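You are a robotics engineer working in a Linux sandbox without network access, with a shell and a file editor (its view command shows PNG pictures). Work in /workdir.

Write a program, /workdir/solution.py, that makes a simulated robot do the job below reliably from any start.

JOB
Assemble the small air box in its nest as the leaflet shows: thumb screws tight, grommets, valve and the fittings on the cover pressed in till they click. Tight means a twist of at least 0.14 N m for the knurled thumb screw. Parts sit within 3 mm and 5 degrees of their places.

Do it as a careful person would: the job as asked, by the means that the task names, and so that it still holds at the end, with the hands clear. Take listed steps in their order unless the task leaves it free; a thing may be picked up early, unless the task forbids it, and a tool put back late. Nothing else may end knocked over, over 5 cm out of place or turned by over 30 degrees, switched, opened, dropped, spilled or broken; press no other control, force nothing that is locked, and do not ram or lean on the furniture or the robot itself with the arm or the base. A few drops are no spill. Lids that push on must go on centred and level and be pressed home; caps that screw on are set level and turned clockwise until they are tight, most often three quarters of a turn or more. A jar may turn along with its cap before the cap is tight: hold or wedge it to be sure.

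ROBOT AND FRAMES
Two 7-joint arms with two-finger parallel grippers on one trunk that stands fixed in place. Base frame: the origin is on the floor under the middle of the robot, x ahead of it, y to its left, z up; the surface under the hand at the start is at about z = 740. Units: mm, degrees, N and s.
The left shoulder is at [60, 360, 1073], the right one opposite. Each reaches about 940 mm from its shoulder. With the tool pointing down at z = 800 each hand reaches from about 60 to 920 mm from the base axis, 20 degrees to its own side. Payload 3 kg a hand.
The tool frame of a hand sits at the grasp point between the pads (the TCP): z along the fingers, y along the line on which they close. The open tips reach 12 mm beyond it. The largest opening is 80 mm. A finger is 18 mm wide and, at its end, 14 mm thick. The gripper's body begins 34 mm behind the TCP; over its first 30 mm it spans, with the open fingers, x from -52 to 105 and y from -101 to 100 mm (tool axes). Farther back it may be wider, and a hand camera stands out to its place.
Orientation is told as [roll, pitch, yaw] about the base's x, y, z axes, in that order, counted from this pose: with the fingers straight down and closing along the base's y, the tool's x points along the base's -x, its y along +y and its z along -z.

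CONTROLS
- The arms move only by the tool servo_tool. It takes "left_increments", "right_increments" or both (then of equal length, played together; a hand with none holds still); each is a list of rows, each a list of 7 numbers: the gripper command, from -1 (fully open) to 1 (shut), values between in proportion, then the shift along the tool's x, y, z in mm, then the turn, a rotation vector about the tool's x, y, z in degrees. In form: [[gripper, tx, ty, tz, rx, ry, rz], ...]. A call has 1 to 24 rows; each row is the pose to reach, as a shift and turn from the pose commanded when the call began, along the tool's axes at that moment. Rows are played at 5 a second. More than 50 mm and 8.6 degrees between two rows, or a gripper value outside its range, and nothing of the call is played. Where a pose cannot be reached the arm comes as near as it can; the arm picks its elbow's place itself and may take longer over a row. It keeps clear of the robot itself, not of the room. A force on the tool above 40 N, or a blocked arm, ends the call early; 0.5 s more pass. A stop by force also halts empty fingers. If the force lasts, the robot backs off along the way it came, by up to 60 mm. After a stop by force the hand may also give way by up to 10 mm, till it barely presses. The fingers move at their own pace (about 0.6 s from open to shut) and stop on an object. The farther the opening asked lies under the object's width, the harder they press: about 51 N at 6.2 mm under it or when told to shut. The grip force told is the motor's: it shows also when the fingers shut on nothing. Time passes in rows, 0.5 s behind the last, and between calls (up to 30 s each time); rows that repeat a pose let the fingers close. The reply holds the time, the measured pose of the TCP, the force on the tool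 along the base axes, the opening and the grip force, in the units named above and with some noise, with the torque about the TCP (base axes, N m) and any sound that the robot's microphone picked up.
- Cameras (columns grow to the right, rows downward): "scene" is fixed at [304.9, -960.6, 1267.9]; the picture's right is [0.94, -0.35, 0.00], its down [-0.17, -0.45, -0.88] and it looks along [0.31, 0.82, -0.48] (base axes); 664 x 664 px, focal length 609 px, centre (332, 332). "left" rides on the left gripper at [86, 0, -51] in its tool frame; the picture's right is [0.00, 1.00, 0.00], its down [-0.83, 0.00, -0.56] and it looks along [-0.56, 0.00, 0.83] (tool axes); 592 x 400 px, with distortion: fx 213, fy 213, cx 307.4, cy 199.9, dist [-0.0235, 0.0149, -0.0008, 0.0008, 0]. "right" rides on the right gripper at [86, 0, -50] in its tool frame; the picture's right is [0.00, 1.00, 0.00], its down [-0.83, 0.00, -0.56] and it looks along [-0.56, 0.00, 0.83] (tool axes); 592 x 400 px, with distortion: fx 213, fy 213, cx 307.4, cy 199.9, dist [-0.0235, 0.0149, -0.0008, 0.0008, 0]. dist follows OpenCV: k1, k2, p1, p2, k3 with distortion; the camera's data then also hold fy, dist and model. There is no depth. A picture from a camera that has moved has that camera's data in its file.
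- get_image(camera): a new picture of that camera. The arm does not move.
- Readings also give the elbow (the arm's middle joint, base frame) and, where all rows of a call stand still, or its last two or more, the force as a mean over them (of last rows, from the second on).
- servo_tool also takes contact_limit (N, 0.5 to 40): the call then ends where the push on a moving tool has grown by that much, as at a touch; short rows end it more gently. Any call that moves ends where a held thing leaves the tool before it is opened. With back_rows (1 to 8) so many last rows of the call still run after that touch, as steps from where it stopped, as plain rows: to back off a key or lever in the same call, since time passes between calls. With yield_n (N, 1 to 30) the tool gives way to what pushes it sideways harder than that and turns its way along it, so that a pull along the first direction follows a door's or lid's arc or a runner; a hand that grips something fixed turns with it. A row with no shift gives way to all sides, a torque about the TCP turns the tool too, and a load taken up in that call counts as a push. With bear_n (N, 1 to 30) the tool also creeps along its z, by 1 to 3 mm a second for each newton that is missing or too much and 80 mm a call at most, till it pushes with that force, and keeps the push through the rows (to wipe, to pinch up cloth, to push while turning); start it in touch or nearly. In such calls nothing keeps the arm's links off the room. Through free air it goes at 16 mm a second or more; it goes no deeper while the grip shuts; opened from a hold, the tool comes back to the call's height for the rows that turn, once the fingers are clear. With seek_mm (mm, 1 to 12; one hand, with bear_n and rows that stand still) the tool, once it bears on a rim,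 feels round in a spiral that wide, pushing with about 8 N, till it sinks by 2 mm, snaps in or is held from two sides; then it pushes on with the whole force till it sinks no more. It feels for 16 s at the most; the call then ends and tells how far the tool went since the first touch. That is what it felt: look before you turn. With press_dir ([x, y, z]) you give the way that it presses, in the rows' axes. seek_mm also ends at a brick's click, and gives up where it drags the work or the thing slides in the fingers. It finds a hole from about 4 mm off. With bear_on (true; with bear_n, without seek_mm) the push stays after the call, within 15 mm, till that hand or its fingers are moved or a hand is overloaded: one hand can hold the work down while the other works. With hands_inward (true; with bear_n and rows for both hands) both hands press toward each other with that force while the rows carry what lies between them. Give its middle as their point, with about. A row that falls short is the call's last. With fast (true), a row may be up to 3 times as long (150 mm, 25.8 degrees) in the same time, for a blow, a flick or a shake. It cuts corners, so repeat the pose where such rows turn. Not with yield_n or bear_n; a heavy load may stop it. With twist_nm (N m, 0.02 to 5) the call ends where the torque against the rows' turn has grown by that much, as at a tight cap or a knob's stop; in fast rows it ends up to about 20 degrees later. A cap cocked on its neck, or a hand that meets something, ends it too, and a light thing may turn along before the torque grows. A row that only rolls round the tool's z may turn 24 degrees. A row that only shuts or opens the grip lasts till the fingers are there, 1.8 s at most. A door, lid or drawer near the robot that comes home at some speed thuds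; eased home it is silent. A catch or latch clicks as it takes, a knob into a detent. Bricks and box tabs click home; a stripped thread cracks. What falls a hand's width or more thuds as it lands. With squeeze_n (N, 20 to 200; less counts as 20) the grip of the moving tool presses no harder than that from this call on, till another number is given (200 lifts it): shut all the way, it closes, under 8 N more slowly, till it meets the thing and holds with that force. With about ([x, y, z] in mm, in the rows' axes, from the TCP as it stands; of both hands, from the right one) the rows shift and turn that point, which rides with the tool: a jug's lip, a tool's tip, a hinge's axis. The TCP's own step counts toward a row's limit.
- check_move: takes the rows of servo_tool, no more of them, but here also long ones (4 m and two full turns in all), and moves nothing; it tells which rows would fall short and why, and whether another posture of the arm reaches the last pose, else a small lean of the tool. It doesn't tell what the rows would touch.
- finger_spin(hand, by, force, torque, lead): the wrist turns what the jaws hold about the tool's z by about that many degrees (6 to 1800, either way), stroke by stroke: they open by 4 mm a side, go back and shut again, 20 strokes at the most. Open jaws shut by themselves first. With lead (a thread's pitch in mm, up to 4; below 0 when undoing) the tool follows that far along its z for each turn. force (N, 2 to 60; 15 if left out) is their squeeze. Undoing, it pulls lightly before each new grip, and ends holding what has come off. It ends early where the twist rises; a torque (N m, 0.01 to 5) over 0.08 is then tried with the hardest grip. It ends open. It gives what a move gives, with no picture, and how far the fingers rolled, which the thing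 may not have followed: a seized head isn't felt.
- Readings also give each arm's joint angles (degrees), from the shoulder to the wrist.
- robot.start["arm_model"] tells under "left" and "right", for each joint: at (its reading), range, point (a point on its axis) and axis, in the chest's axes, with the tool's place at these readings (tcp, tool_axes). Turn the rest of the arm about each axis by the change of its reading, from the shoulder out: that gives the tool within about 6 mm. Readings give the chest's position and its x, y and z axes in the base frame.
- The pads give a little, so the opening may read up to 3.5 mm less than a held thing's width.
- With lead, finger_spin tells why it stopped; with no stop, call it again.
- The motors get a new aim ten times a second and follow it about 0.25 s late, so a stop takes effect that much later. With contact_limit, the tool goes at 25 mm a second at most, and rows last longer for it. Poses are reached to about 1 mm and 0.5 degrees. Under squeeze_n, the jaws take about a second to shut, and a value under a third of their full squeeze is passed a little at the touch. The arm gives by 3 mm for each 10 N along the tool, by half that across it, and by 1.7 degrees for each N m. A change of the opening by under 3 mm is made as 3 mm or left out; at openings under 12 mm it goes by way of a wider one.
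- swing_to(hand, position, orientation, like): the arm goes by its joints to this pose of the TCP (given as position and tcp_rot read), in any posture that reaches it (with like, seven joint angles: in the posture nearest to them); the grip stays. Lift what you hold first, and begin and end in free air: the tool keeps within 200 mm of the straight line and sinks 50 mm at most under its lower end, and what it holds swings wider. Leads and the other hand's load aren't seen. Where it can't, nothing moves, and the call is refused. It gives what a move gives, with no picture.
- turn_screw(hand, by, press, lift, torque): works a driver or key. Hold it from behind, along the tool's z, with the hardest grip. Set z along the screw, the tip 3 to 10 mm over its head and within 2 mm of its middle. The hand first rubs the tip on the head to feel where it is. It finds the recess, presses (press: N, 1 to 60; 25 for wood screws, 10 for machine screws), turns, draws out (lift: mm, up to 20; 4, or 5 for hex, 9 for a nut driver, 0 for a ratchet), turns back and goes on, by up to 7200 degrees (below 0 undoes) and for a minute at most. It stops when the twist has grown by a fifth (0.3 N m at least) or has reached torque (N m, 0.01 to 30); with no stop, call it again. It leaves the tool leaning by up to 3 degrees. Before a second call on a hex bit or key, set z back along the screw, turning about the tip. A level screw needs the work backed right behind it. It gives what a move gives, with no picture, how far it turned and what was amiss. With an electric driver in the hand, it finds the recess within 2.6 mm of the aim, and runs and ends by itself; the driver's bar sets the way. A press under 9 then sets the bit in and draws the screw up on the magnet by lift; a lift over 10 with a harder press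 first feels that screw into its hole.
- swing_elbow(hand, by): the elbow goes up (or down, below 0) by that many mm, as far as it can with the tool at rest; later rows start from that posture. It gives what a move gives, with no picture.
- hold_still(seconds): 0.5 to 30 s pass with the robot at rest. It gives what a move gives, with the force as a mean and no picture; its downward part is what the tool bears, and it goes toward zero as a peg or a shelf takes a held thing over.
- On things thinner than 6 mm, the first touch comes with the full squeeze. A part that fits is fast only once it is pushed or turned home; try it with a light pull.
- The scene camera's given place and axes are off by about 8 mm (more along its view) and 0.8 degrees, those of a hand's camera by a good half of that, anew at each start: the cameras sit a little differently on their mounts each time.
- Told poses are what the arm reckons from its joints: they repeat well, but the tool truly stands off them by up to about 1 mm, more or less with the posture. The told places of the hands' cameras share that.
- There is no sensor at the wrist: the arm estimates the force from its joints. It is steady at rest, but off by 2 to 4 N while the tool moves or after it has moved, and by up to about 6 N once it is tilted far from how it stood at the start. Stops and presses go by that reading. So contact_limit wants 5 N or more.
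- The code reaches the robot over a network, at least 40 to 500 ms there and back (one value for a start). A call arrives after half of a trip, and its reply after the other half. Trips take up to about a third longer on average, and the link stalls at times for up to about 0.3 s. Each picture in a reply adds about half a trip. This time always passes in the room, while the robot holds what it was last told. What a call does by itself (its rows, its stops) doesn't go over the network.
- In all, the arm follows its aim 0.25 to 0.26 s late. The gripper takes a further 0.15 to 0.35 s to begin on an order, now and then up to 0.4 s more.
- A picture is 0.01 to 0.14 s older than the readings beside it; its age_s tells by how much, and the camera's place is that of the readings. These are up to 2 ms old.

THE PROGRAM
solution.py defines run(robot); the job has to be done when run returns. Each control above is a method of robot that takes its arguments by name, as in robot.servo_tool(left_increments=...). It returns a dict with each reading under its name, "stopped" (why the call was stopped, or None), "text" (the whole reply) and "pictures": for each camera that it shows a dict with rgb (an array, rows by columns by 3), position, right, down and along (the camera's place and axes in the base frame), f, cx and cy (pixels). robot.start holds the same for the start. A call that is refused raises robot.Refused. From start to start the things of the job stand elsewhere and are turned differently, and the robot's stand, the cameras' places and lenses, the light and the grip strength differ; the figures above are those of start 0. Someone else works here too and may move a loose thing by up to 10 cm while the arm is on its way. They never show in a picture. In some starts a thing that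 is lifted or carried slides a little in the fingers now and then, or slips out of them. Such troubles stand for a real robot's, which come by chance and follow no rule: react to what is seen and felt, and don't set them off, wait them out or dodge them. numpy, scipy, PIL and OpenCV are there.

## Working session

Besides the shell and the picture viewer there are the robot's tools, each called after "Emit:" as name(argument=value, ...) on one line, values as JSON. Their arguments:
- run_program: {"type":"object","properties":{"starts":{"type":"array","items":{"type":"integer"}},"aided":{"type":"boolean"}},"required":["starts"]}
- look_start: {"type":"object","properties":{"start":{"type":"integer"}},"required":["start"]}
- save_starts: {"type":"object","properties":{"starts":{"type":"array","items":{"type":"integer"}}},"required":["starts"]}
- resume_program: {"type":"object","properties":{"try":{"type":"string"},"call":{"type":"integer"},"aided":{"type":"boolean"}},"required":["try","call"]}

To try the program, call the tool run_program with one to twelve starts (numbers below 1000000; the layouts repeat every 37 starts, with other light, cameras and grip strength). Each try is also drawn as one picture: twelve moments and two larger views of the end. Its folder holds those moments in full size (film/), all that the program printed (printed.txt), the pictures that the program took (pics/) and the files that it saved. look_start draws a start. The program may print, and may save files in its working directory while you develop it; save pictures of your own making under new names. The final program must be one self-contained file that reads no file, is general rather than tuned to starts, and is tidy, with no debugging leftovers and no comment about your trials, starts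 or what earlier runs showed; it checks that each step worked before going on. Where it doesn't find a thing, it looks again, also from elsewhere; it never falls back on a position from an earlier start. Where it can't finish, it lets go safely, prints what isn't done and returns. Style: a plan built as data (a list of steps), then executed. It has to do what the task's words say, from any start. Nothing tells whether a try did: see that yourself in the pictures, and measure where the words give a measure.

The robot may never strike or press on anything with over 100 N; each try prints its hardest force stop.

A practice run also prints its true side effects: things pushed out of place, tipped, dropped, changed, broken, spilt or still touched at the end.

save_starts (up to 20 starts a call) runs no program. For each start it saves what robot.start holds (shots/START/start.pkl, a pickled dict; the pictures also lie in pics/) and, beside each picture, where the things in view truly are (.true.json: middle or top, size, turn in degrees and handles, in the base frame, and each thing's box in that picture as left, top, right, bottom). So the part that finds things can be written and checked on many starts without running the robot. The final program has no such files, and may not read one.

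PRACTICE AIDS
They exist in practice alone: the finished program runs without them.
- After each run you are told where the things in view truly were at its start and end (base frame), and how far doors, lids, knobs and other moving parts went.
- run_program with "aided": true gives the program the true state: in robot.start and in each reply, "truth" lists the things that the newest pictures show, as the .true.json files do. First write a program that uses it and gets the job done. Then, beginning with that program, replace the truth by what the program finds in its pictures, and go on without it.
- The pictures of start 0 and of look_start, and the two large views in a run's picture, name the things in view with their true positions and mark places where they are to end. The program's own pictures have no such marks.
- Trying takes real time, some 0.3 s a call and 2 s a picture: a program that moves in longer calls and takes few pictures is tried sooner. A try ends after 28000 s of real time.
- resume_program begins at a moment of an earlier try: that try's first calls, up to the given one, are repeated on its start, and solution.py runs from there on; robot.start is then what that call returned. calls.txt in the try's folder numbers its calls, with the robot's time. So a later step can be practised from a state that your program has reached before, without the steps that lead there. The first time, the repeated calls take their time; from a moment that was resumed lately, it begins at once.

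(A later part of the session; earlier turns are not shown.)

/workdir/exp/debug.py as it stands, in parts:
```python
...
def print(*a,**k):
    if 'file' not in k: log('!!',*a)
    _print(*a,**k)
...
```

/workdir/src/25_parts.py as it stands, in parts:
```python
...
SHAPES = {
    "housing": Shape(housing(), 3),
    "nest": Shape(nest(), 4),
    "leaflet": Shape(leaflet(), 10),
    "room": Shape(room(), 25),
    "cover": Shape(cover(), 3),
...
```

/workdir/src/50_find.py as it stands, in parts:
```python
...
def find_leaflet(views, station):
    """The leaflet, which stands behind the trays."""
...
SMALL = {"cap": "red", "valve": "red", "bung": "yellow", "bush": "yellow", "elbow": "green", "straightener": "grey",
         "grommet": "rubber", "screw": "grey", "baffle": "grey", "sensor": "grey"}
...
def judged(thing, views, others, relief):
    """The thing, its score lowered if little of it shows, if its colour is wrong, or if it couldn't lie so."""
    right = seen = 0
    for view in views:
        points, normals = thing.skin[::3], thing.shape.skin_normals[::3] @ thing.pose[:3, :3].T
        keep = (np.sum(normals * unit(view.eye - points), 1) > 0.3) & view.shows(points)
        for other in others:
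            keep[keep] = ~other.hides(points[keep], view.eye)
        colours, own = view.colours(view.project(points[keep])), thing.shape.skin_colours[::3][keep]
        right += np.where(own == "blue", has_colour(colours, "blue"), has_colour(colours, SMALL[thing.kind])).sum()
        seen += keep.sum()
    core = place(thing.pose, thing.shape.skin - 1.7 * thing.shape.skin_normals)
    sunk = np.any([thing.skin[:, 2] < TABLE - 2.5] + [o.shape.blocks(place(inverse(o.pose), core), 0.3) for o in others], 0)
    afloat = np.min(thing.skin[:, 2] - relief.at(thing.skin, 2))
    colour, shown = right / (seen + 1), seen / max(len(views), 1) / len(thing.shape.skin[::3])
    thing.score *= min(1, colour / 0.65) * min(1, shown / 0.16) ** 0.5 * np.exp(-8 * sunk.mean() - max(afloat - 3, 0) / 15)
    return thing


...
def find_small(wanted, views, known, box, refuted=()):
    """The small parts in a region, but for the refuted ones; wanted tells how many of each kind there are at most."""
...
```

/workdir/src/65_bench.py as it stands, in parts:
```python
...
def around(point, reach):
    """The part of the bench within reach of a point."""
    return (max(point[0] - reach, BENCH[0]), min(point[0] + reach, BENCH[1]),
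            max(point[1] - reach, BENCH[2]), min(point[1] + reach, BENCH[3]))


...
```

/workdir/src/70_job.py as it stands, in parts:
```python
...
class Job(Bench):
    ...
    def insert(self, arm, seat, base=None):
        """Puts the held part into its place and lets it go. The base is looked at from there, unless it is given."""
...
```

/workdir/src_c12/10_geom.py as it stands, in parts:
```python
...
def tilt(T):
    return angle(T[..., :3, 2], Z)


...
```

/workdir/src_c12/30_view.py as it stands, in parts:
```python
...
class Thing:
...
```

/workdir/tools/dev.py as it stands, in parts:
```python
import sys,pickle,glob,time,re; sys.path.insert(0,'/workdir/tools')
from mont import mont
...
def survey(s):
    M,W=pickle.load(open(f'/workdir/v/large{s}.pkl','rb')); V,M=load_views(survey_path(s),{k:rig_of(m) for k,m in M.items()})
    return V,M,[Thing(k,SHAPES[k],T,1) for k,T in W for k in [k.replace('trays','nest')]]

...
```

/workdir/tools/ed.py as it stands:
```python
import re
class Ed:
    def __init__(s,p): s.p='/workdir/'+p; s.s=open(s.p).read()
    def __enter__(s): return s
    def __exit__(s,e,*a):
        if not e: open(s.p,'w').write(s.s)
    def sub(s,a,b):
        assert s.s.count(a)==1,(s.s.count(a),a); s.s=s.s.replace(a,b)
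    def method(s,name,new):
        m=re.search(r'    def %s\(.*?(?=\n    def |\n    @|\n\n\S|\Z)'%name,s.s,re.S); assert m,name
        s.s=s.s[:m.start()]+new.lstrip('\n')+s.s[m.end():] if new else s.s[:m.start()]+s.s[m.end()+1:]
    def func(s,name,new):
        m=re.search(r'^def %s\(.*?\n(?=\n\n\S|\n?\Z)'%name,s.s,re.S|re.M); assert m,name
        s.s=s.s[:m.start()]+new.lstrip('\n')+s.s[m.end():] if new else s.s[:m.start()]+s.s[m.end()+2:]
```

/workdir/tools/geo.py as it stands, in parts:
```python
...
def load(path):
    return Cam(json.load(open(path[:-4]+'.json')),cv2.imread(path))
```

View /workdir/v/b.png

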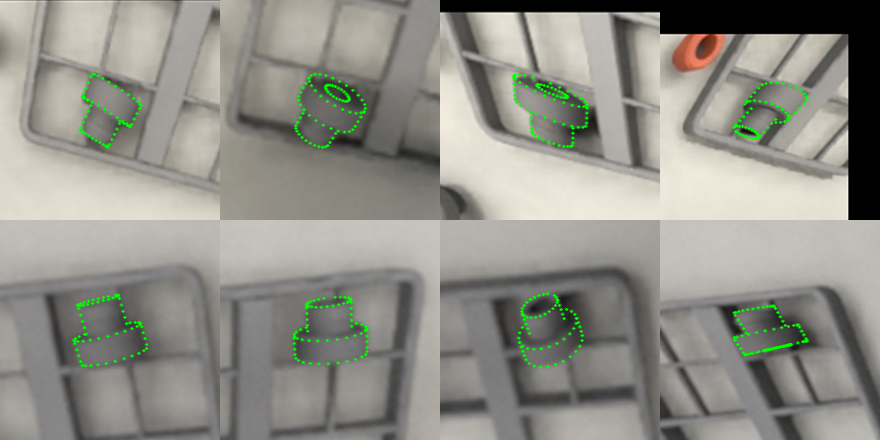

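```bash
cd /workdir; export OMP_NUM_THREADS=1 OPENBLAS_NUM_THREADS=1; cat > /tmp/g.py <<'EOF'
import sys; sys.path.insert(0,'/workdir/tools')
import dev
from dev import *
_j=dev.judged
def jj(t,*a):
    s=t.score; r=_j(t,*a)
    if np.linalg.norm(t.middle-c)<15: print('   judged',t.middle,round(tilt(t.pose)),round(s,2),round(r.score,2))
    return r
dev.judged=jj
_b=dev.best_near
def bb(k,ce,*a):
    if np.linalg.norm(ce-c)<30: print(' near',ce)
    return _b(k,ce,*a)
dev.best_near=bb
for s,c in ((19,(718,253,750)),(21,(643,354,750))):
    V,M,W=survey(s); c=np.array(c,float); W+=[Thing('room',SHAPES['room'],W[0].pose),find_leaflet(V,W[0].pose)]
    print(s,[(T[:3,3],round(sc,2)) for k,T,sc in pickle.load(open(f'v/small_old{s}.pkl','rb')) if k=='grommet'])
    K=[Thing(k,SHAPES[k],T,sc) for k,T,sc in pickle.load(open(f'v/small_new{s}.pkl','rb')) if k!='grommet' and list(SMALL).index(k)<6]
    find_small({'grommet':3},V,W+K,around(c,200))
EOF
python3 /tmp/g.py; diff src_c9/50_find.py src_c12/50_find.py | cut -c1-200
```

```text
19 [(array([752.  , 179.93, 740.  ]), np.float64(0.71)), (array([654.99, 219.66, 740.  ]), np.float64(0.69)), (array([725.84, 248.8 , 750.75]), np.float64(0.46))]
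 near [716.11 259.71 753.38]
   judged [716.39 253.45 748.9 ] 2 0.32 0.29
   judged [717.83 252.94 750.68] 90 0.46 0.39
   judged [717.2 256.4 748.5] 30 0.34 0.31
   judged [715.09 253.5  756.02] 161 0.31 0.3
   judged [716.2  254.26 748.44] 175 0.29 0.22
   judged [717.81 252.9  750.66] 90 0.46 0.39
 near [712.76 275.19 763.49]
 near [711.01 248.48 755.77]
   judged [716.35 253.69 748.78] 3 0.33 0.31
   judged [718.1  252.93 750.82] 91 0.45 0.37
   judged [715.69 253.3  756.05] 147 0.33 0.32
   judged [716.07 254.02 752.69] 90 0.3 0.25
   judged [717.85 252.76 753.96] 147 0.34 0.3
   judged [717.86 252.9  750.8 ] 90 0.46 0.39
 near [725.28 251.91 752.08]
   judged [719.52 248.73 750.39] 7 0.25 0.23
   judged [720.37 251.73 752.54] 109 0.37 0.31
   judged [717.46 253.83 753.59] 149 0.33 0.28
   judged [717.66 247.72 755.77] 59 0.22 0.22
   judged [720.79 253.89 751.04] 159 0.33 0.22
21 [(array([701.67,  23.88, 750.74]), np.float64(0.77)), (array([645.64, 184.2 , 740.  ]), np.float64(0.7)), (array([633.27, 352.08, 750.31]), np.float64(0.41))]
 near [640.99 351.49 753.41]
   judged [643.11 355.49 748.59] 11 0.29 0.27
   judged [640.45 346.62 752.72] 69 0.3 0.3
   judged [642.1  354.03 750.23] 88 0.41 0.37
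   judged [645.37 352.87 748.71] 90 0.28 0.22
   judged [636.41 346.54 750.46] 162 0.32 0.13
   judged [641.95 354.05 750.33] 90 0.41 0.37
 near [643.02 366.71 752.98]
   judged [639.55 360.56 749.03] 7 0.28 0.22
   judged [639.14 357.76 749.17] 93 0.28 0.26
   judged [638.77 359.02 751.89] 90 0.28 0.28
 near [643.59 337.98 756.08]
   judged [640.95 345.66 750.11] 69 0.33 0.33
   judged [640.92 345.66 750.36] 67 0.35 0.35
 near [656.82 348.6  756.24]
 near [629.1  366.53 757.5 ]
   judged [635.74 360.81 758.33] 95 0.26 0.26
 near [628.79 346.11 759.8 ]
   judged [634.24 349.43 757.24] 91 0.31 0.28
   judged [635.78 346.56 752.96] 174 0.31 0.15
   judged [634.21 350.02 753.15] 140 0.27 0.15
   judged [634.61 354.65 755.09] 111 0.28 0.21
   judged [634.34 349.96 758.83] 90 0.28 0.28
259c259,260
<     sunk = np.any([thing.skin[:, 2] < TABLE - 2.5] + [o.shape.blocks(place(inverse(o.pose), thing.skin), 2) for o in others], 0)
---
>     core = place(thing.pose, thing.shape.skin - 1.7 * thing.shape.skin_normals)
>     sunk = np.any([thing.skin[:, 2] < TABLE - 2.5] + [o.shape.blocks(place(inverse(o.pose), core), 0.3) for o in others], 0)
```

```bash
cd /workdir; python3 - <<'EOF'
import sys; sys.path.insert(0,'/workdir/tools')
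from ed import Ed
with Ed('src/50_find.py') as e:
    e.sub("np.exp(-8 * sunk.mean() - max(afloat - 3, 0) / 15)","np.exp(-10 * max(sunk.mean() - 0.02, 0) - max(afloat - 3, 0) / 15)")
EOF
./mk.sh; free -m; du -sh runs; df -h . | tail -1
```

```text
               total        used        free      shared  buff/cache   available
Mem:            3984         469        2918          13         880        3515
Swap:              0           0           0
7.3G	runs
/dev/vda        252G  8.9G   73G  11% /
```

Emit:
run_program(starts=[148,149,150,151,152,153,154,155,156,157], aided=true)

```text
start 148: the program ran to its end; ended at 3381 s after 2206 calls; force stops 1, the hardest at 40 N; side effects: none; picture: runs/052_start148/film.png
truly, at the start (base frame, mm): water baffle middle [625.0, -568.0, 751.0], turned -74.0 degrees; support grid middle [715.0, 354.0, 744.0], turned -97.0 degrees; small filter element middle [417.0, 272.0, 758.0], turned -96.0 degrees; small air box cover middle [539.0, -384.0, 769.0], turned 116.0 degrees; brass bush middle [491.0, -80.0, 752.0], turned 118.0 degrees; brass bush middle [933.0, -365.0, 752.0], turned 106.0 degrees; brass bush middle [645.0, -215.0, 752.0], turned 102.0 degrees; flow straightener middle [809.0, -306.0, 766.0], turned -20.0 degrees; mounting grommet middle [715.0, 353.0, 758.0], turned -49.0 degrees; mounting grommet middle [523.0, 140.0, 749.0], turned 106.0 degrees; mounting grommet middle [818.0, -208.0, 759.0], turned 173.0 degrees; knurled thumb screw middle [592.0, 156.0, 748.0], turned -2.0 degrees; knurled thumb screw middle [537.0, 214.0, 748.0], turned 150.0 degrees; knurled thumb screw middle [715.0, -87.0, 751.0], turned 80.0 degrees; knurled thumb screw middle [798.0, -122.0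, 765.0], turned -90.0 degrees; drain valve middle [625.0, 108.0, 749.0], turned -91.0 degrees
truly, at the end (base frame, mm): water baffle middle [625.0, -568.0, 751.0], turned -74.0 degrees; support grid middle [715.0, 354.0, 744.0], turned -97.0 degrees; small filter element middle [417.0, 273.0, 758.0], turned -96.0 degrees; small air box cover middle [541.0, -390.0, 769.0], turned 116.0 degrees; brass bush middle [491.0, -80.0, 752.0], turned 118.0 degrees; brass bush middle [933.0, -365.0, 752.0], turned 106.0 degrees; brass bush middle [645.0, -215.0, 752.0], turned 102.0 degrees; flow straightener middle [809.0, -306.0, 766.0], turned -20.0 degrees; mounting grommet middle [715.0, 353.0, 758.0], turned -49.0 degrees; mounting grommet middle [577.0, 67.0, 766.0], turned -157.0 degrees; mounting grommet middle [576.0, -169.0, 766.0], turned -108.0 degrees; knurled thumb screw middle [592.0, 156.0, 748.0], turned -2.0 degrees; knurled thumb screw middle [537.0, 214.0, 748.0], turned 150.0 degrees; knurled thumb screw middle [715.0, -87.0, 751.0], turned 80.0 degrees; knurled thumb screw middle [798.0, -122.0, 765.0], turned -90.0 degrees; drain valve middle [625.0, 108.0, 749.0], turned -91.0 degrees
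fit part (grommet): the grommet is not where it was
fit part (grommet): the jaws did not close on the grommet as planned
fit part (grommet): the grommet is not where it was
fit part (grommet): no grommet is to be seen
FAILED at 5 t=3381 cpu=404 mem=329

start 149: the program ran to its end; ended at 1696 s after 1111 calls; force stops 4, the hardest at 41 N; side effects: none; picture: runs/052_start149/film.png
truly, at the start (base frame, mm): water baffle middle [697.0, -282.0, 753.0], turned 0.0 degrees; support grid middle [642.0, 304.0, 744.0], turned -72.0 degrees; small filter element middle [447.0, 255.0, 758.0], turned 63.0 degrees; small air box cover middle [425.0, -340.0, 769.0], turned 167.0 degrees; brass bush middle [755.0, 110.0, 752.0], turned -52.0 degrees; brass bush middle [435.0, 110.0, 752.0], turned -117.0 degrees; brass bush middle [777.0, -339.0, 752.0], turned 170.0 degrees; flow straightener middle [803.0, -460.0, 753.0], turned 122.0 degrees; mounting grommet middle [612.0, 115.0, 749.0], turned 20.0 degrees; mounting grommet middle [691.0, 140.0, 749.0], turned 156.0 degrees; mounting grommet middle [702.0, -26.0, 760.0], turned -90.0 degrees; knurled thumb screw middle [748.0, 22.0, 765.0], turned -90.0 degrees; knurled thumb screw middle [773.0, 217.0, 748.0], turned -115.0 degrees; knurled thumb screw middle [673.0, -72.0, 765.0], turned -109.0 degrees; knurled thumb screw middle [888.0, -347.0, 748.0], turned -46.0 degrees; drain valve middle [669.0, 201.0, 748.0], turned 11.0 degrees
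truly, at the end (base frame, mm): small air box cover middle [561.0, -49.0, 832.0], turned -89.0 degrees; brass bush middle [595.0, -168.0, 771.0], turned -167.0 degrees; brass bush middle [526.0, 67.0, 771.0], turned -36.0 degrees; brass bush middle [559.0, -149.0, 766.0], turned 24.0 degrees; flow straightener middle [803.0, -460.0, 753.0], turned 122.0 degrees; mounting grommet middle [526.0, -168.0, 766.0], turned -174.0 degrees; mounting grommet middle [594.0, -168.0, 766.0], turned -102.0 degrees; mounting grommet middle [526.0, 68.0, 766.0], turned -21.0 degrees; knurled thumb screw middle [748.0, 22.0, 765.0], turned -90.0 degrees; knurled thumb screw middle [773.0, 217.0, 748.0], turned -115.0 degrees; knurled thumb screw middle [673.0, -72.0, 765.0], turned -109.0 degrees; knurled thumb screw middle [888.0, -347.0, 748.0], turned -46.0 degrees; blanking bung middle [664.0, 73.0, 749.0], turned -103.0 degrees; air temperature sensor middle [613.0, -513.0, 749.0], turned -164.0 degrees; breather elbow middle [843.0, -392.0, 748.0], turned -119.0 degrees; outlet dust cap middle [709.0, -382.0, 767.0], turned 180.0 degrees
press (bush): the bush does not sit as deep as it should
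press (grommet): the grommet does not sit as deep as it should
fit part (bush): there was no way to grip the bush
fit part (bush): there was no way to grip the bush
fit part (bush): there was no way to grip the bush
fit part (bush): there was no way to grip the bush
fit part (bush): there was no way to grip the bush
fit part (bush): there was no way to grip the bush
fit part (bush): there was no way to grip the bush
fit part (bush): there was no way to grip the bush
fit part (bush): there was no way to grip the bush
fit part (bush): there was no way to grip the bush
FAILED at 9 t=1696 cpu=158 mem=331

start 150: the program ran to its end; ended at 3286 s after 1974 calls; force stops 2, the hardest at 44 N; side effects: none; picture: runs/052_start150/film.png
truly, at the start (base frame, mm): water baffle middle [904.0, -226.0, 751.0], turned -67.0 degrees; support grid middle [754.0, 460.0, 744.0], turned -179.0 degrees; small filter element middle [505.0, 440.0, 758.0], turned 113.0 degrees; small air box cover middle [452.0, -289.0, 769.0], turned -87.0 degrees; brass bush middle [656.0, 244.0, 752.0], turned 56.0 degrees; brass bush middle [416.0, -101.0, 752.0], turned 78.0 degrees; brass bush middle [736.0, 240.0, 752.0], turned 9.0 degrees; flow straightener middle [743.0, -250.0, 766.0], turned -13.0 degrees; mounting grommet middle [810.0, 313.0, 749.0], turned -109.0 degrees; mounting grommet middle [519.0, -144.0, 749.0], turned -82.0 degrees; mounting grommet middle [724.0, -187.0, 762.0], turned -118.0 degrees; knurled thumb screw middle [748.0, 122.0, 765.0], turned -90.0 degrees; knurled thumb screw middle [612.0, -164.0, 748.0], turned 72.0 degrees; knurled thumb screw middle [700.0, 27.0, 765.0], turned -5.0 degrees; knurled thumb screw middle [892.0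, -301.0, 748.0], turned 63.0 degrees; drain valve middle [702.0, 278.0, 749.0], turned 155.0 degrees
truly, at the end (base frame, mm): water baffle middle [315.0, 101.0, 745.0], turned 4.0 degrees; support grid middle [754.0, 460.0, 744.0], turned -179.0 degrees; small filter element middle [505.0, 440.0, 758.0], turned 113.0 degrees; small air box cover middle [452.0, -289.0, 769.0], turned -87.0 degrees; brass bush middle [525.0, -69.0, 771.0], turned 75.0 degrees; brass bush middle [593.0, -69.0, 771.0], turned -21.0 degrees; flow straightener middle [743.0, -250.0, 766.0], turned -13.0 degrees; mounting grommet middle [526.0, -68.0, 766.0], turned -157.0 degrees; mounting grommet middle [594.0, -68.0, 766.0], turned -124.0 degrees; knurled thumb screw middle [748.0, 122.0, 765.0], turned -90.0 degrees; knurled thumb screw middle [612.0, -164.0, 748.0], turned 72.0 degrees; knurled thumb screw middle [700.0, 27.0, 765.0], turned -5.0 degrees; knurled thumb screw middle [892.0, -301.0, 748.0], turned 63.0 degrees; blanking bung middle [774.0, -392.0, 750.0], turned 0.0 degrees; air temperature sensor middle [617.0, -304.0, 749.0], turned 147.0 degrees; breather elbow middle [675.0, -372.0, 748.0], turned -85.0 degrees
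fit part (grommet): the grommet is not where it was
fit part (baffle): the baffle is not where it was set down
fit part (baffle): the baffle is not where it was
fit part (baffle): the baffle is not where it was
fit part (baffle): the baffle is not in the hand
fit part (baffle): the jaws did not close on the baffle as planned
fit part (baffle): the jaws did not close on the baffle as planned
fit part (baffle): the jaws did not close on the baffle as planned
fit part (baffle): the jaws did not close on the baffle as planned
fit part (baffle): the jaws did not close on the baffle as planned
fit part (baffle): the jaws did not close on the baffle as planned
FAILED at 13 t=3254 cpu=193 mem=327

start 151: the program ran to its end; ended at 3217 s after 1466 calls; force stops 1, the hardest at 40 N; side effects: none; picture: runs/052_start151/film.png
truly, at the start (base frame, mm): water baffle middle [747.0, -132.0, 753.0], turned 0.0 degrees; support grid middle [876.0, 432.0, 744.0], turned 82.0 degrees; small filter element middle [539.0, 350.0, 758.0], turned -92.0 degrees; small air box cover middle [445.0, -274.0, 769.0], turned 72.0 degrees; brass bush middle [714.0, -87.0, 752.0], turned 27.0 degrees; brass bush middle [730.0, -50.0, 755.0], turned -165.0 degrees; brass bush middle [723.0, 1.0, 755.0], turned 88.0 degrees; flow straightener middle [786.0, -278.0, 766.0], turned -38.0 degrees; mounting grommet middle [497.0, 148.0, 749.0], turned 83.0 degrees; mounting grommet middle [734.0, 357.0, 749.0], turned 44.0 degrees; mounting grommet middle [855.0, 341.0, 749.0], turned -180.0 degrees; knurled thumb screw middle [803.0, 259.0, 748.0], turned 24.0 degrees; knurled thumb screw middle [798.0, 124.0, 765.0], turned -90.0 degrees; knurled thumb screw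 middle [905.0, -168.0, 748.0], turned -40.0 degrees; knurled thumb screw middle [798.0, 28.0, 765.0], turned -90.0 degrees; drain valve middle [748.0, 458.0, 749.0], turned 96.0 degrees
truly, at the end (base frame, mm): small air box cover middle [610.0, 100.0, 832.0], turned -90.0 degrees; brass bush middle [576.0, -18.0, 771.0], turned 76.0 degrees; brass bush middle [644.0, -19.0, 771.0], turned -61.0 degrees; brass bush middle [577.0, 218.0, 771.0], turned 47.0 degrees; mounting grommet middle [576.0, -18.0, 766.0], turned 172.0 degrees; mounting grommet middle [577.0, 218.0, 766.0], turned -113.0 degrees; mounting grommet middle [644.0, -18.0, 766.0], turned -22.0 degrees; knurled thumb screw middle [533.0, 30.0, 819.0], turned 81.0 degrees; knurled thumb screw middle [687.0, 30.0, 819.0], turned -38.0 degrees; knurled thumb screw middle [687.0, 170.0, 819.0], turned -52.0 degrees; knurled thumb screw middle [533.0, 170.0, 819.0], turned -8.0 degrees; blanking bung middle [639.0, 148.0, 837.0], turned -91.0 degrees; air temperature sensor middle [586.0, 112.0, 839.0], turned -90.0 degrees; breather elbow middle [587.0, 167.0, 843.0], turned -91.0 degrees; outlet dust cap middle [610.0, 54.0, 864.0], turned 50.0 degrees
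DONE t=3216 cpu=97 mem=334

start 152: the program ran to its end; ended at 1790 s after 1040 calls; force stops 1, the hardest at 40 N; side effects: ab grommet on the floor; picture: runs/052_start152/film.png
truly, at the start (base frame, mm): water baffle middle [697.0, -182.0, 753.0], turned 0.0 degrees; support grid middle [681.0, 481.0, 744.0], turned 43.0 degrees; small filter element middle [476.0, 320.0, 758.0], turned 80.0 degrees; small air box cover middle [513.0, -261.0, 769.0], turned -80.0 degrees; brass bush middle [424.0, -51.0, 752.0], turned -76.0 degrees; brass bush middle [702.0, -22.0, 755.0], turned -90.0 degrees; brass bush middle [670.0, -45.0, 752.0], turned 104.0 degrees; flow straightener middle [809.0, -207.0, 753.0], turned -42.0 degrees; mounting grommet middle [666.0, 395.0, 758.0], turned -53.0 degrees; mounting grommet middle [613.0, 334.0, 749.0], turned -92.0 degrees; mounting grommet middle [567.0, 429.0, 749.0], turned -21.0 degrees; knurled thumb screw middle [679.0, 272.0, 748.0], turned 43.0 degrees; knurled thumb screw middle [743.0, 326.0, 748.0], turned 71.0 degrees; knurled thumb screw middle [628.0, -275.0, 748.0], turned 27.0 degrees; knurled thumb screw middle [690.0, 220.0, 751.0], turned 130.0 degrees; drain valve middle [643.0, 421.0, 748.0], turned 40.0 degrees
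truly, at the end (base frame, mm): water baffle middle [697.0, -182.0, 753.0], turned 0.0 degrees; support grid middle [681.0, 481.0, 744.0], turned 43.0 degrees; small filter element middle [476.0, 320.0, 758.0], turned 80.0 degrees; small air box cover middle [513.0, -261.0, 769.0], turned -80.0 degrees; brass bush middle [424.0, -51.0, 752.0], turned -76.0 degrees; brass bush middle [702.0, -22.0, 755.0], turned -90.0 degrees; brass bush middle [670.0, -45.0, 752.0], turned 104.0 degrees; mounting grommet middle [525.0, -68.0, 766.0], turned -113.0 degrees; mounting grommet middle [526.0, 168.0, 766.0], turned -112.0 degrees; knurled thumb screw middle [679.0, 272.0, 748.0], turned 43.0 degrees; knurled thumb screw middle [743.0, 326.0, 748.0], turned 71.0 degrees; knurled thumb screw middle [628.0, -275.0, 748.0], turned 27.0 degrees; knurled thumb screw middle [690.0, 220.0, 751.0], turned 130.0 degrees; drain valve middle [643.0, 421.0, 748.0], turned 40.0 degrees; blanking bung middle [654.0, -145.0, 750.0], turned -119.0 degrees; air temperature sensor middle [655.0, -206.0, 749.0], turned -65.0 degrees
fit part (grommet): the grommet is not in the hand
fit part (grommet): the grommet is not where it was set down
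fit part (grommet): no grommet is to be seen
FAILED at 5 t=1790 cpu=152 mem=330

start 153: the program ran to its end; ended at 2186 s after 1462 calls; force stops 0; side effects: none; picture: runs/052_start153/film.png
truly, at the start (base frame, mm): water baffle middle [925.0, -331.0, 751.0], turned -1.0 degrees; support grid middle [733.0, 404.0, 744.0], turned -161.0 degrees; small filter element middle [542.0, 282.0, 758.0], turned 89.0 degrees; small air box cover middle [474.0, -317.0, 769.0], turned -138.0 degrees; brass bush middle [717.0, 249.0, 752.0], turned 27.0 degrees; brass bush middle [592.0, -158.0, 752.0], turned 129.0 degrees; brass bush middle [676.0, -161.0, 752.0], turned 112.0 degrees; flow straightener middle [781.0, -320.0, 766.0], turned -90.0 degrees; mounting grommet middle [750.0, 381.0, 749.0], turned 124.0 degrees; mounting grommet middle [728.0, 297.0, 749.0], turned -116.0 degrees; mounting grommet middle [804.0, -157.0, 752.0], turned 7.0 degrees; knurled thumb screw middle [678.0, 173.0, 748.0], turned -66.0 degrees; knurled thumb screw middle [655.0, -212.0, 748.0], turned 63.0 degrees; knurled thumb screw middle [798.0, -24.0, 765.0], turned -90.0 degrees; knurled thumb screw middle [836.0, -230.0, 748.0], turned 57.0 degrees; drain valve middle [718.0, 317.0, 752.0], turned -165.0 degrees
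truly, at the end (base frame, mm): water baffle middle [947.0, -303.0, 746.0], turned -77.0 degrees; support grid middle [733.0, 404.0, 744.0], turned -161.0 degrees; small filter element middle [542.0, 282.0, 758.0], turned 89.0 degrees; small air box cover middle [474.0, -317.0, 769.0], turned -138.0 degrees; brass bush middle [576.0, 117.0, 771.0], turned 14.0 degrees; brass bush middle [644.0, -118.0, 771.0], turned -65.0 degrees; brass bush middle [576.0, -119.0, 771.0], turned 132.0 degrees; flow straightener middle [781.0, -320.0, 766.0], turned -90.0 degrees; mounting grommet middle [577.0, -119.0, 766.0], turned 94.0 degrees; mounting grommet middle [576.0, 117.0, 766.0], turned -157.0 degrees; mounting grommet middle [645.0, -118.0, 766.0], turned -54.0 degrees; knurled thumb screw middle [678.0, 173.0, 748.0], turned -66.0 degrees; knurled thumb screw middle [655.0, -212.0, 748.0], turned 63.0 degrees; knurled thumb screw middle [372.0, -50.0, 748.0], turned -125.0 degrees; knurled thumb screw middle [836.0, -230.0, 748.0], turned 57.0 degrees; drain valve middle [718.0, 312.0, 749.0], turned -163.0 degrees
fit part (baffle): there is no place for the baffle
fit part (baffle): the jaws did not close on the baffle as planned
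fit part (baffle): there was no way to grip the baffle
fit part (baffle): there was no way to grip the baffle
fit part (baffle): there was no way to grip the baffle
fit part (baffle): there was no way to grip the baffle
fit part (baffle): there was no way to grip the baffle
fit part (baffle): there was no way to grip the baffle
fit part (baffle): the jaws did not close on the baffle as planned
fit part (baffle): the jaws did not close on the baffle as planned
FAILED at 13 t=2085 cpu=176 mem=326

start 154: the program ran to its end; ended at 3081 s after 1728 calls; force stops 4, the hardest at 47 N; side effects: none; picture: runs/052_start154/film.png
truly, at the start (base frame, mm): water baffle middle [854.0, -291.0, 751.0], turned 51.0 degrees; support grid middle [746.0, 419.0, 744.0], turned 9.0 degrees; small filter element middle [428.0, 309.0, 758.0], turned -46.0 degrees; small air box cover middle [512.0, -270.0, 769.0], turned -7.0 degrees; brass bush middle [622.0, 260.0, 752.0], turned -2.0 degrees; brass bush middle [702.0, -22.0, 755.0], turned -90.0 degrees; brass bush middle [692.0, -100.0, 755.0], turned 63.0 degrees; flow straightener middle [731.0, -299.0, 766.0], turned -131.0 degrees; mounting grommet middle [751.0, 323.0, 749.0], turned 75.0 degrees; mounting grommet middle [768.0, 234.0, 749.0], turned 28.0 degrees; mounting grommet middle [702.0, 74.0, 760.0], turned -90.0 degrees; knurled thumb screw middle [748.0, 122.0, 765.0], turned -90.0 degrees; knurled thumb screw middle [826.0, -192.0, 748.0], turned 81.0 degrees; knurled thumb screw middle [856.0, 304.0, 751.0], turned -88.0 degrees; knurled thumb screw middle [673.0, 33.0, 765.0], turned -171.0 degrees; drain valve middle [563.0, 206.0, 749.0], turned 17.0 degrees
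truly, at the end (base frame, mm): small air box cover middle [561.0, 51.0, 832.0], turned -90.0 degrees; brass bush middle [526.0, 168.0, 771.0], turned -173.0 degrees; brass bush middle [527.0, -68.0, 771.0], turned 128.0 degrees; brass bush middle [594.0, -67.0, 771.0], turned -48.0 degrees; mounting grommet middle [527.0, -68.0, 766.0], turned -24.0 degrees; mounting grommet middle [595.0, -68.0, 766.0], turned 17.0 degrees; mounting grommet middle [526.0, 168.0, 766.0], turned 179.0 degrees; knurled thumb screw middle [637.0, -20.0, 819.0], turned 106.0 degrees; knurled thumb screw middle [637.0, 120.0, 819.0], turned 99.0 degrees; knurled thumb screw middle [483.0, -20.0, 819.0], turned -15.0 degrees; blanking bung middle [589.0, 99.0, 838.0], turned -90.0 degrees; breather elbow middle [537.0, 117.0, 843.0], turned -89.0 degrees; outlet dust cap middle [561.0, 5.0, 864.0], turned 85.0 degrees
fit part (grommet): the grommet is not in the hand
fit part (grommet): the grommet is not where it was
inspect (bush): the bush has left its place
DONE t=3081 cpu=121 mem=336

start 155: the program ran to its end; ended at 4537 s after 2846 calls; force stops 2, the hardest at 40 N; side effects: none; picture: runs/052_start155/film.png
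truly, at the start (base frame, mm): water baffle middle [674.0, -508.0, 751.0], turned -111.0 degrees; support grid middle [700.0, 287.0, 744.0], turned 173.0 degrees; small filter element middle [484.0, 311.0, 758.0], turned 71.0 degrees; small air box cover middle [465.0, -351.0, 769.0], turned -76.0 degrees; brass bush middle [403.0, -65.0, 752.0], turned -28.0 degrees; brass bush middle [873.0, -359.0, 752.0], turned 104.0 degrees; brass bush middle [796.0, -287.0, 752.0], turned 17.0 degrees; flow straightener middle [665.0, -304.0, 761.0], turned -99.0 degrees; mounting grommet middle [645.0, -4.0, 753.0], turned -61.0 degrees; mounting grommet middle [681.0, 260.0, 750.0], turned 58.0 degrees; mounting grommet middle [643.0, 116.0, 749.0], turned 6.0 degrees; knurled thumb screw middle [743.0, 106.0, 751.0], turned -15.0 degrees; knurled thumb screw middle [557.0, 153.0, 751.0], turned 44.0 degrees; knurled thumb screw middle [748.0, -74.0, 765.0], turned -90.0 degrees; knurled thumb screw middle [844.0, -288.0, 751.0], turned -106.0 degrees; drain valve middle [703.0, -204.0, 748.0], turned 118.0 degrees
truly, at the end (base frame, mm): small filter element middle [560.0, -49.0, 802.0], turned 90.0 degrees; small air box cover middle [560.0, -49.0, 832.0], turned -90.0 degrees; brass bush middle [526.0, 69.0, 771.0], turned -130.0 degrees; brass bush middle [594.0, -167.0, 771.0], turned -140.0 degrees; brass bush middle [526.0, -168.0, 771.0], turned 56.0 degrees; flow straightener middle [665.0, -304.0, 761.0], turned -99.0 degrees; mounting grommet middle [593.0, -168.0, 766.0], turned -143.0 degrees; mounting grommet middle [525.0, -168.0, 766.0], turned -141.0 degrees; mounting grommet middle [526.0, 68.0, 766.0], turned -111.0 degrees; knurled thumb screw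 middle [483.0, 20.0, 822.0], turned -45.0 degrees; knurled thumb screw middle [637.0, -120.0, 822.0], turned -179.0 degrees; knurled thumb screw middle [483.0, -120.0, 824.0], turned -80.0 degrees; blanking bung middle [711.0, -384.0, 763.0], turned 67.0 degrees; breather elbow middle [745.0, -296.0, 759.0], turned -90.0 degrees; outlet dust cap middle [789.0, -449.0, 761.0], turned 42.0 degrees
fit part (grommet): the grommet is not in the hand
fit part (baffle): the left arm stopped: stopped in row 4 (left hand): the held thing left the tool; the commanded pose is now the measured one
fit part (baffle): the jaws did not close on the baffle as planned
fit part (baffle): the jaws did not close on the baffle as planned
fit part (baffle): the jaws did not close on the baffle as planned
fit part (baffle): there was no way to grip the baffle
fit part (baffle): the jaws did not close on the baffle as planned
fit part (valve): the left arm stopped: stopped in row 6 (left hand): the held thing left the tool; the commanded pose is now the measured one
FAILED at 33 t=4537 cpu=337 mem=330

start 156: the program ran to its end; ended at 3922 s after 2122 calls; force stops 1, the hardest at 40 N; side effects: none; picture: runs/052_start156/film.png
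truly, at the start (base frame, mm): water baffle middle [697.0, -132.0, 753.0], turned 0.0 degrees; support grid middle [753.0, 471.0, 744.0], turned 159.0 degrees; small filter element middle [421.0, 408.0, 758.0], turned -167.0 degrees; small air box cover middle [511.0, -273.0, 769.0], turned 144.0 degrees; brass bush middle [702.0, 76.0, 755.0], turned -90.0 degrees; brass bush middle [435.0, -39.0, 752.0], turned 5.0 degrees; brass bush middle [669.0, 4.0, 752.0], turned -57.0 degrees; flow straightener middle [749.0, -152.0, 766.0], turned -81.0 degrees; mounting grommet middle [652.0, 443.0, 749.0], turned 108.0 degrees; mounting grommet middle [515.0, 266.0, 749.0], turned -65.0 degrees; mounting grommet middle [678.0, 265.0, 749.0], turned -89.0 degrees; knurled thumb screw middle [748.0, 172.0, 765.0], turned -90.0 degrees; knurled thumb screw middle [615.0, 281.0, 748.0], turned 139.0 degrees; knurled thumb screw middle [556.0, -87.0, 748.0], turned 70.0 degrees; knurled thumb screw middle [738.0, -64.0, 759.0], turned -85.0 degrees; drain valve middle [781.0, 420.0, 748.0], turned -111.0 degrees
truly, at the end (base frame, mm): small filter element middle [560.0, 100.0, 802.0], turned 90.0 degrees; small air box cover middle [561.0, 100.0, 832.0], turned -90.0 degrees; brass bush middle [593.0, -19.0, 771.0], turned 17.0 degrees; brass bush middle [527.0, 218.0, 771.0], turned 81.0 degrees; brass bush middle [525.0, -18.0, 771.0], turned -157.0 degrees; flow straightener middle [749.0, -152.0, 766.0], turned -81.0 degrees; mounting grommet middle [525.0, -18.0, 766.0], turned 161.0 degrees; mounting grommet middle [593.0, -19.0, 766.0], turned -40.0 degrees; mounting grommet middle [527.0, 218.0, 766.0], turned -88.0 degrees; knurled thumb screw middle [637.0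, 29.0, 819.0], turned 100.0 degrees; knurled thumb screw middle [637.0, 169.0, 819.0], turned 174.0 degrees; knurled thumb screw middle [483.0, 30.0, 819.0], turned 39.0 degrees; knurled thumb screw middle [483.0, 170.0, 819.0], turned -37.0 degrees; blanking bung middle [589.0, 147.0, 838.0], turned -60.0 degrees; air temperature sensor middle [809.0, -161.0, 749.0], turned -158.0 degrees; breather elbow middle [228.0, 81.0, 748.0], turned -50.0 degrees
fit part (filter): the left arm stopped: stopped in row 3 (left hand): the held thing left the tool; the commanded pose is now the measured one
fit part (elbow): the right arm stopped: stopped in row 6 (right hand): the held thing left the tool; the commanded pose is now the measured one
fit part (elbow): the right arm stopped: stopped in row 4 (right hand): the held thing left the tool; the commanded pose is now the measured one
fit part (elbow): no elbow is to be seen
FAILED at 43 t=3794 cpu=138 mem=336

start 157: the program ran to its end; ended at 4057 s after 2372 calls; force stops 1, the hardest at 40 N; side effects: none; picture: runs/052_start157/film.png
truly, at the start (base frame, mm): water baffle middle [697.0, -282.0, 753.0], turned 0.0 degrees; support grid middle [629.0, 250.0, 744.0], turned -81.0 degrees; small filter element middle [440.0, 217.0, 758.0], turned -72.0 degrees; small air box cover middle [428.0, -382.0, 769.0], turned -165.0 degrees; brass bush middle [739.0, 165.0, 752.0], turned 130.0 degrees; brass bush middle [787.0, 51.0, 746.0], turned 65.0 degrees; brass bush middle [702.0, -170.0, 755.0], turned -90.0 degrees; flow straightener middle [758.0, -297.0, 766.0], turned -105.0 degrees; mounting grommet middle [634.0, 298.0, 749.0], turned 29.0 degrees; mounting grommet middle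 [720.0, 268.0, 749.0], turned -129.0 degrees; mounting grommet middle [731.0, 214.0, 749.0], turned 151.0 degrees; knurled thumb screw middle [748.0, 22.0, 765.0], turned -90.0 degrees; knurled thumb screw middle [748.0, -26.0, 765.0], turned -90.0 degrees; knurled thumb screw middle [645.0, 125.0, 748.0], turned 142.0 degrees; knurled thumb screw middle [668.0, -228.0, 751.0], turned 71.0 degrees; drain valve middle [598.0, 244.0, 748.0], turned -82.0 degrees
truly, at the end (base frame, mm): small air box cover middle [561.0, -50.0, 832.0], turned -90.0 degrees; brass bush middle [526.0, 68.0, 771.0], turned 1.0 degrees; brass bush middle [594.0, -168.0, 771.0], turned -31.0 degrees; brass bush middle [526.0, -169.0, 771.0], turned -23.0 degrees; mounting grommet middle [526.0, -168.0, 766.0], turned 135.0 degrees; mounting grommet middle [594.0, -168.0, 766.0], turned 22.0 degrees; mounting grommet middle [526.0, 68.0, 766.0], turned -44.0 degrees; knurled thumb screw middle [483.0, 19.0, 819.0], turned -45.0 degrees; knurled thumb screw middle [637.0, -120.0, 819.0], turned 36.0 degrees; knurled thumb screw middle [483.0, -121.0, 819.0], turned 74.0 degrees; knurled thumb screw middle [637.0, 20.0, 819.0], turned -107.0 degrees; blanking bung middle [589.0, -2.0, 838.0], turned -178.0 degrees; air temperature sensor middle [536.0, -38.0, 839.0], turned -91.0 degrees; breather elbow middle [536.0, 16.0, 843.0], turned -89.0 degrees; outlet dust cap middle [561.0, -96.0, 864.0], turned -6.0 degrees
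fit part (grommet): the grommet does not go in
press (bush): the bush does not sit as deep as it should
press (grommet): the grommet does not sit as deep as it should
fit part (grommet): the grommet is not where it was
fit part (grommet): the right arm stopped: stopped in row 3 (right hand): the held thing left the tool; the commanded pose is now the measured one
fit part (grommet): the grommet is not where it was
fit part (grommet): the jaws did not close on the grommet as planned
fit part (cap): the jaws did not close on the cap as planned
DONE t=4057 cpu=215 mem=325
```

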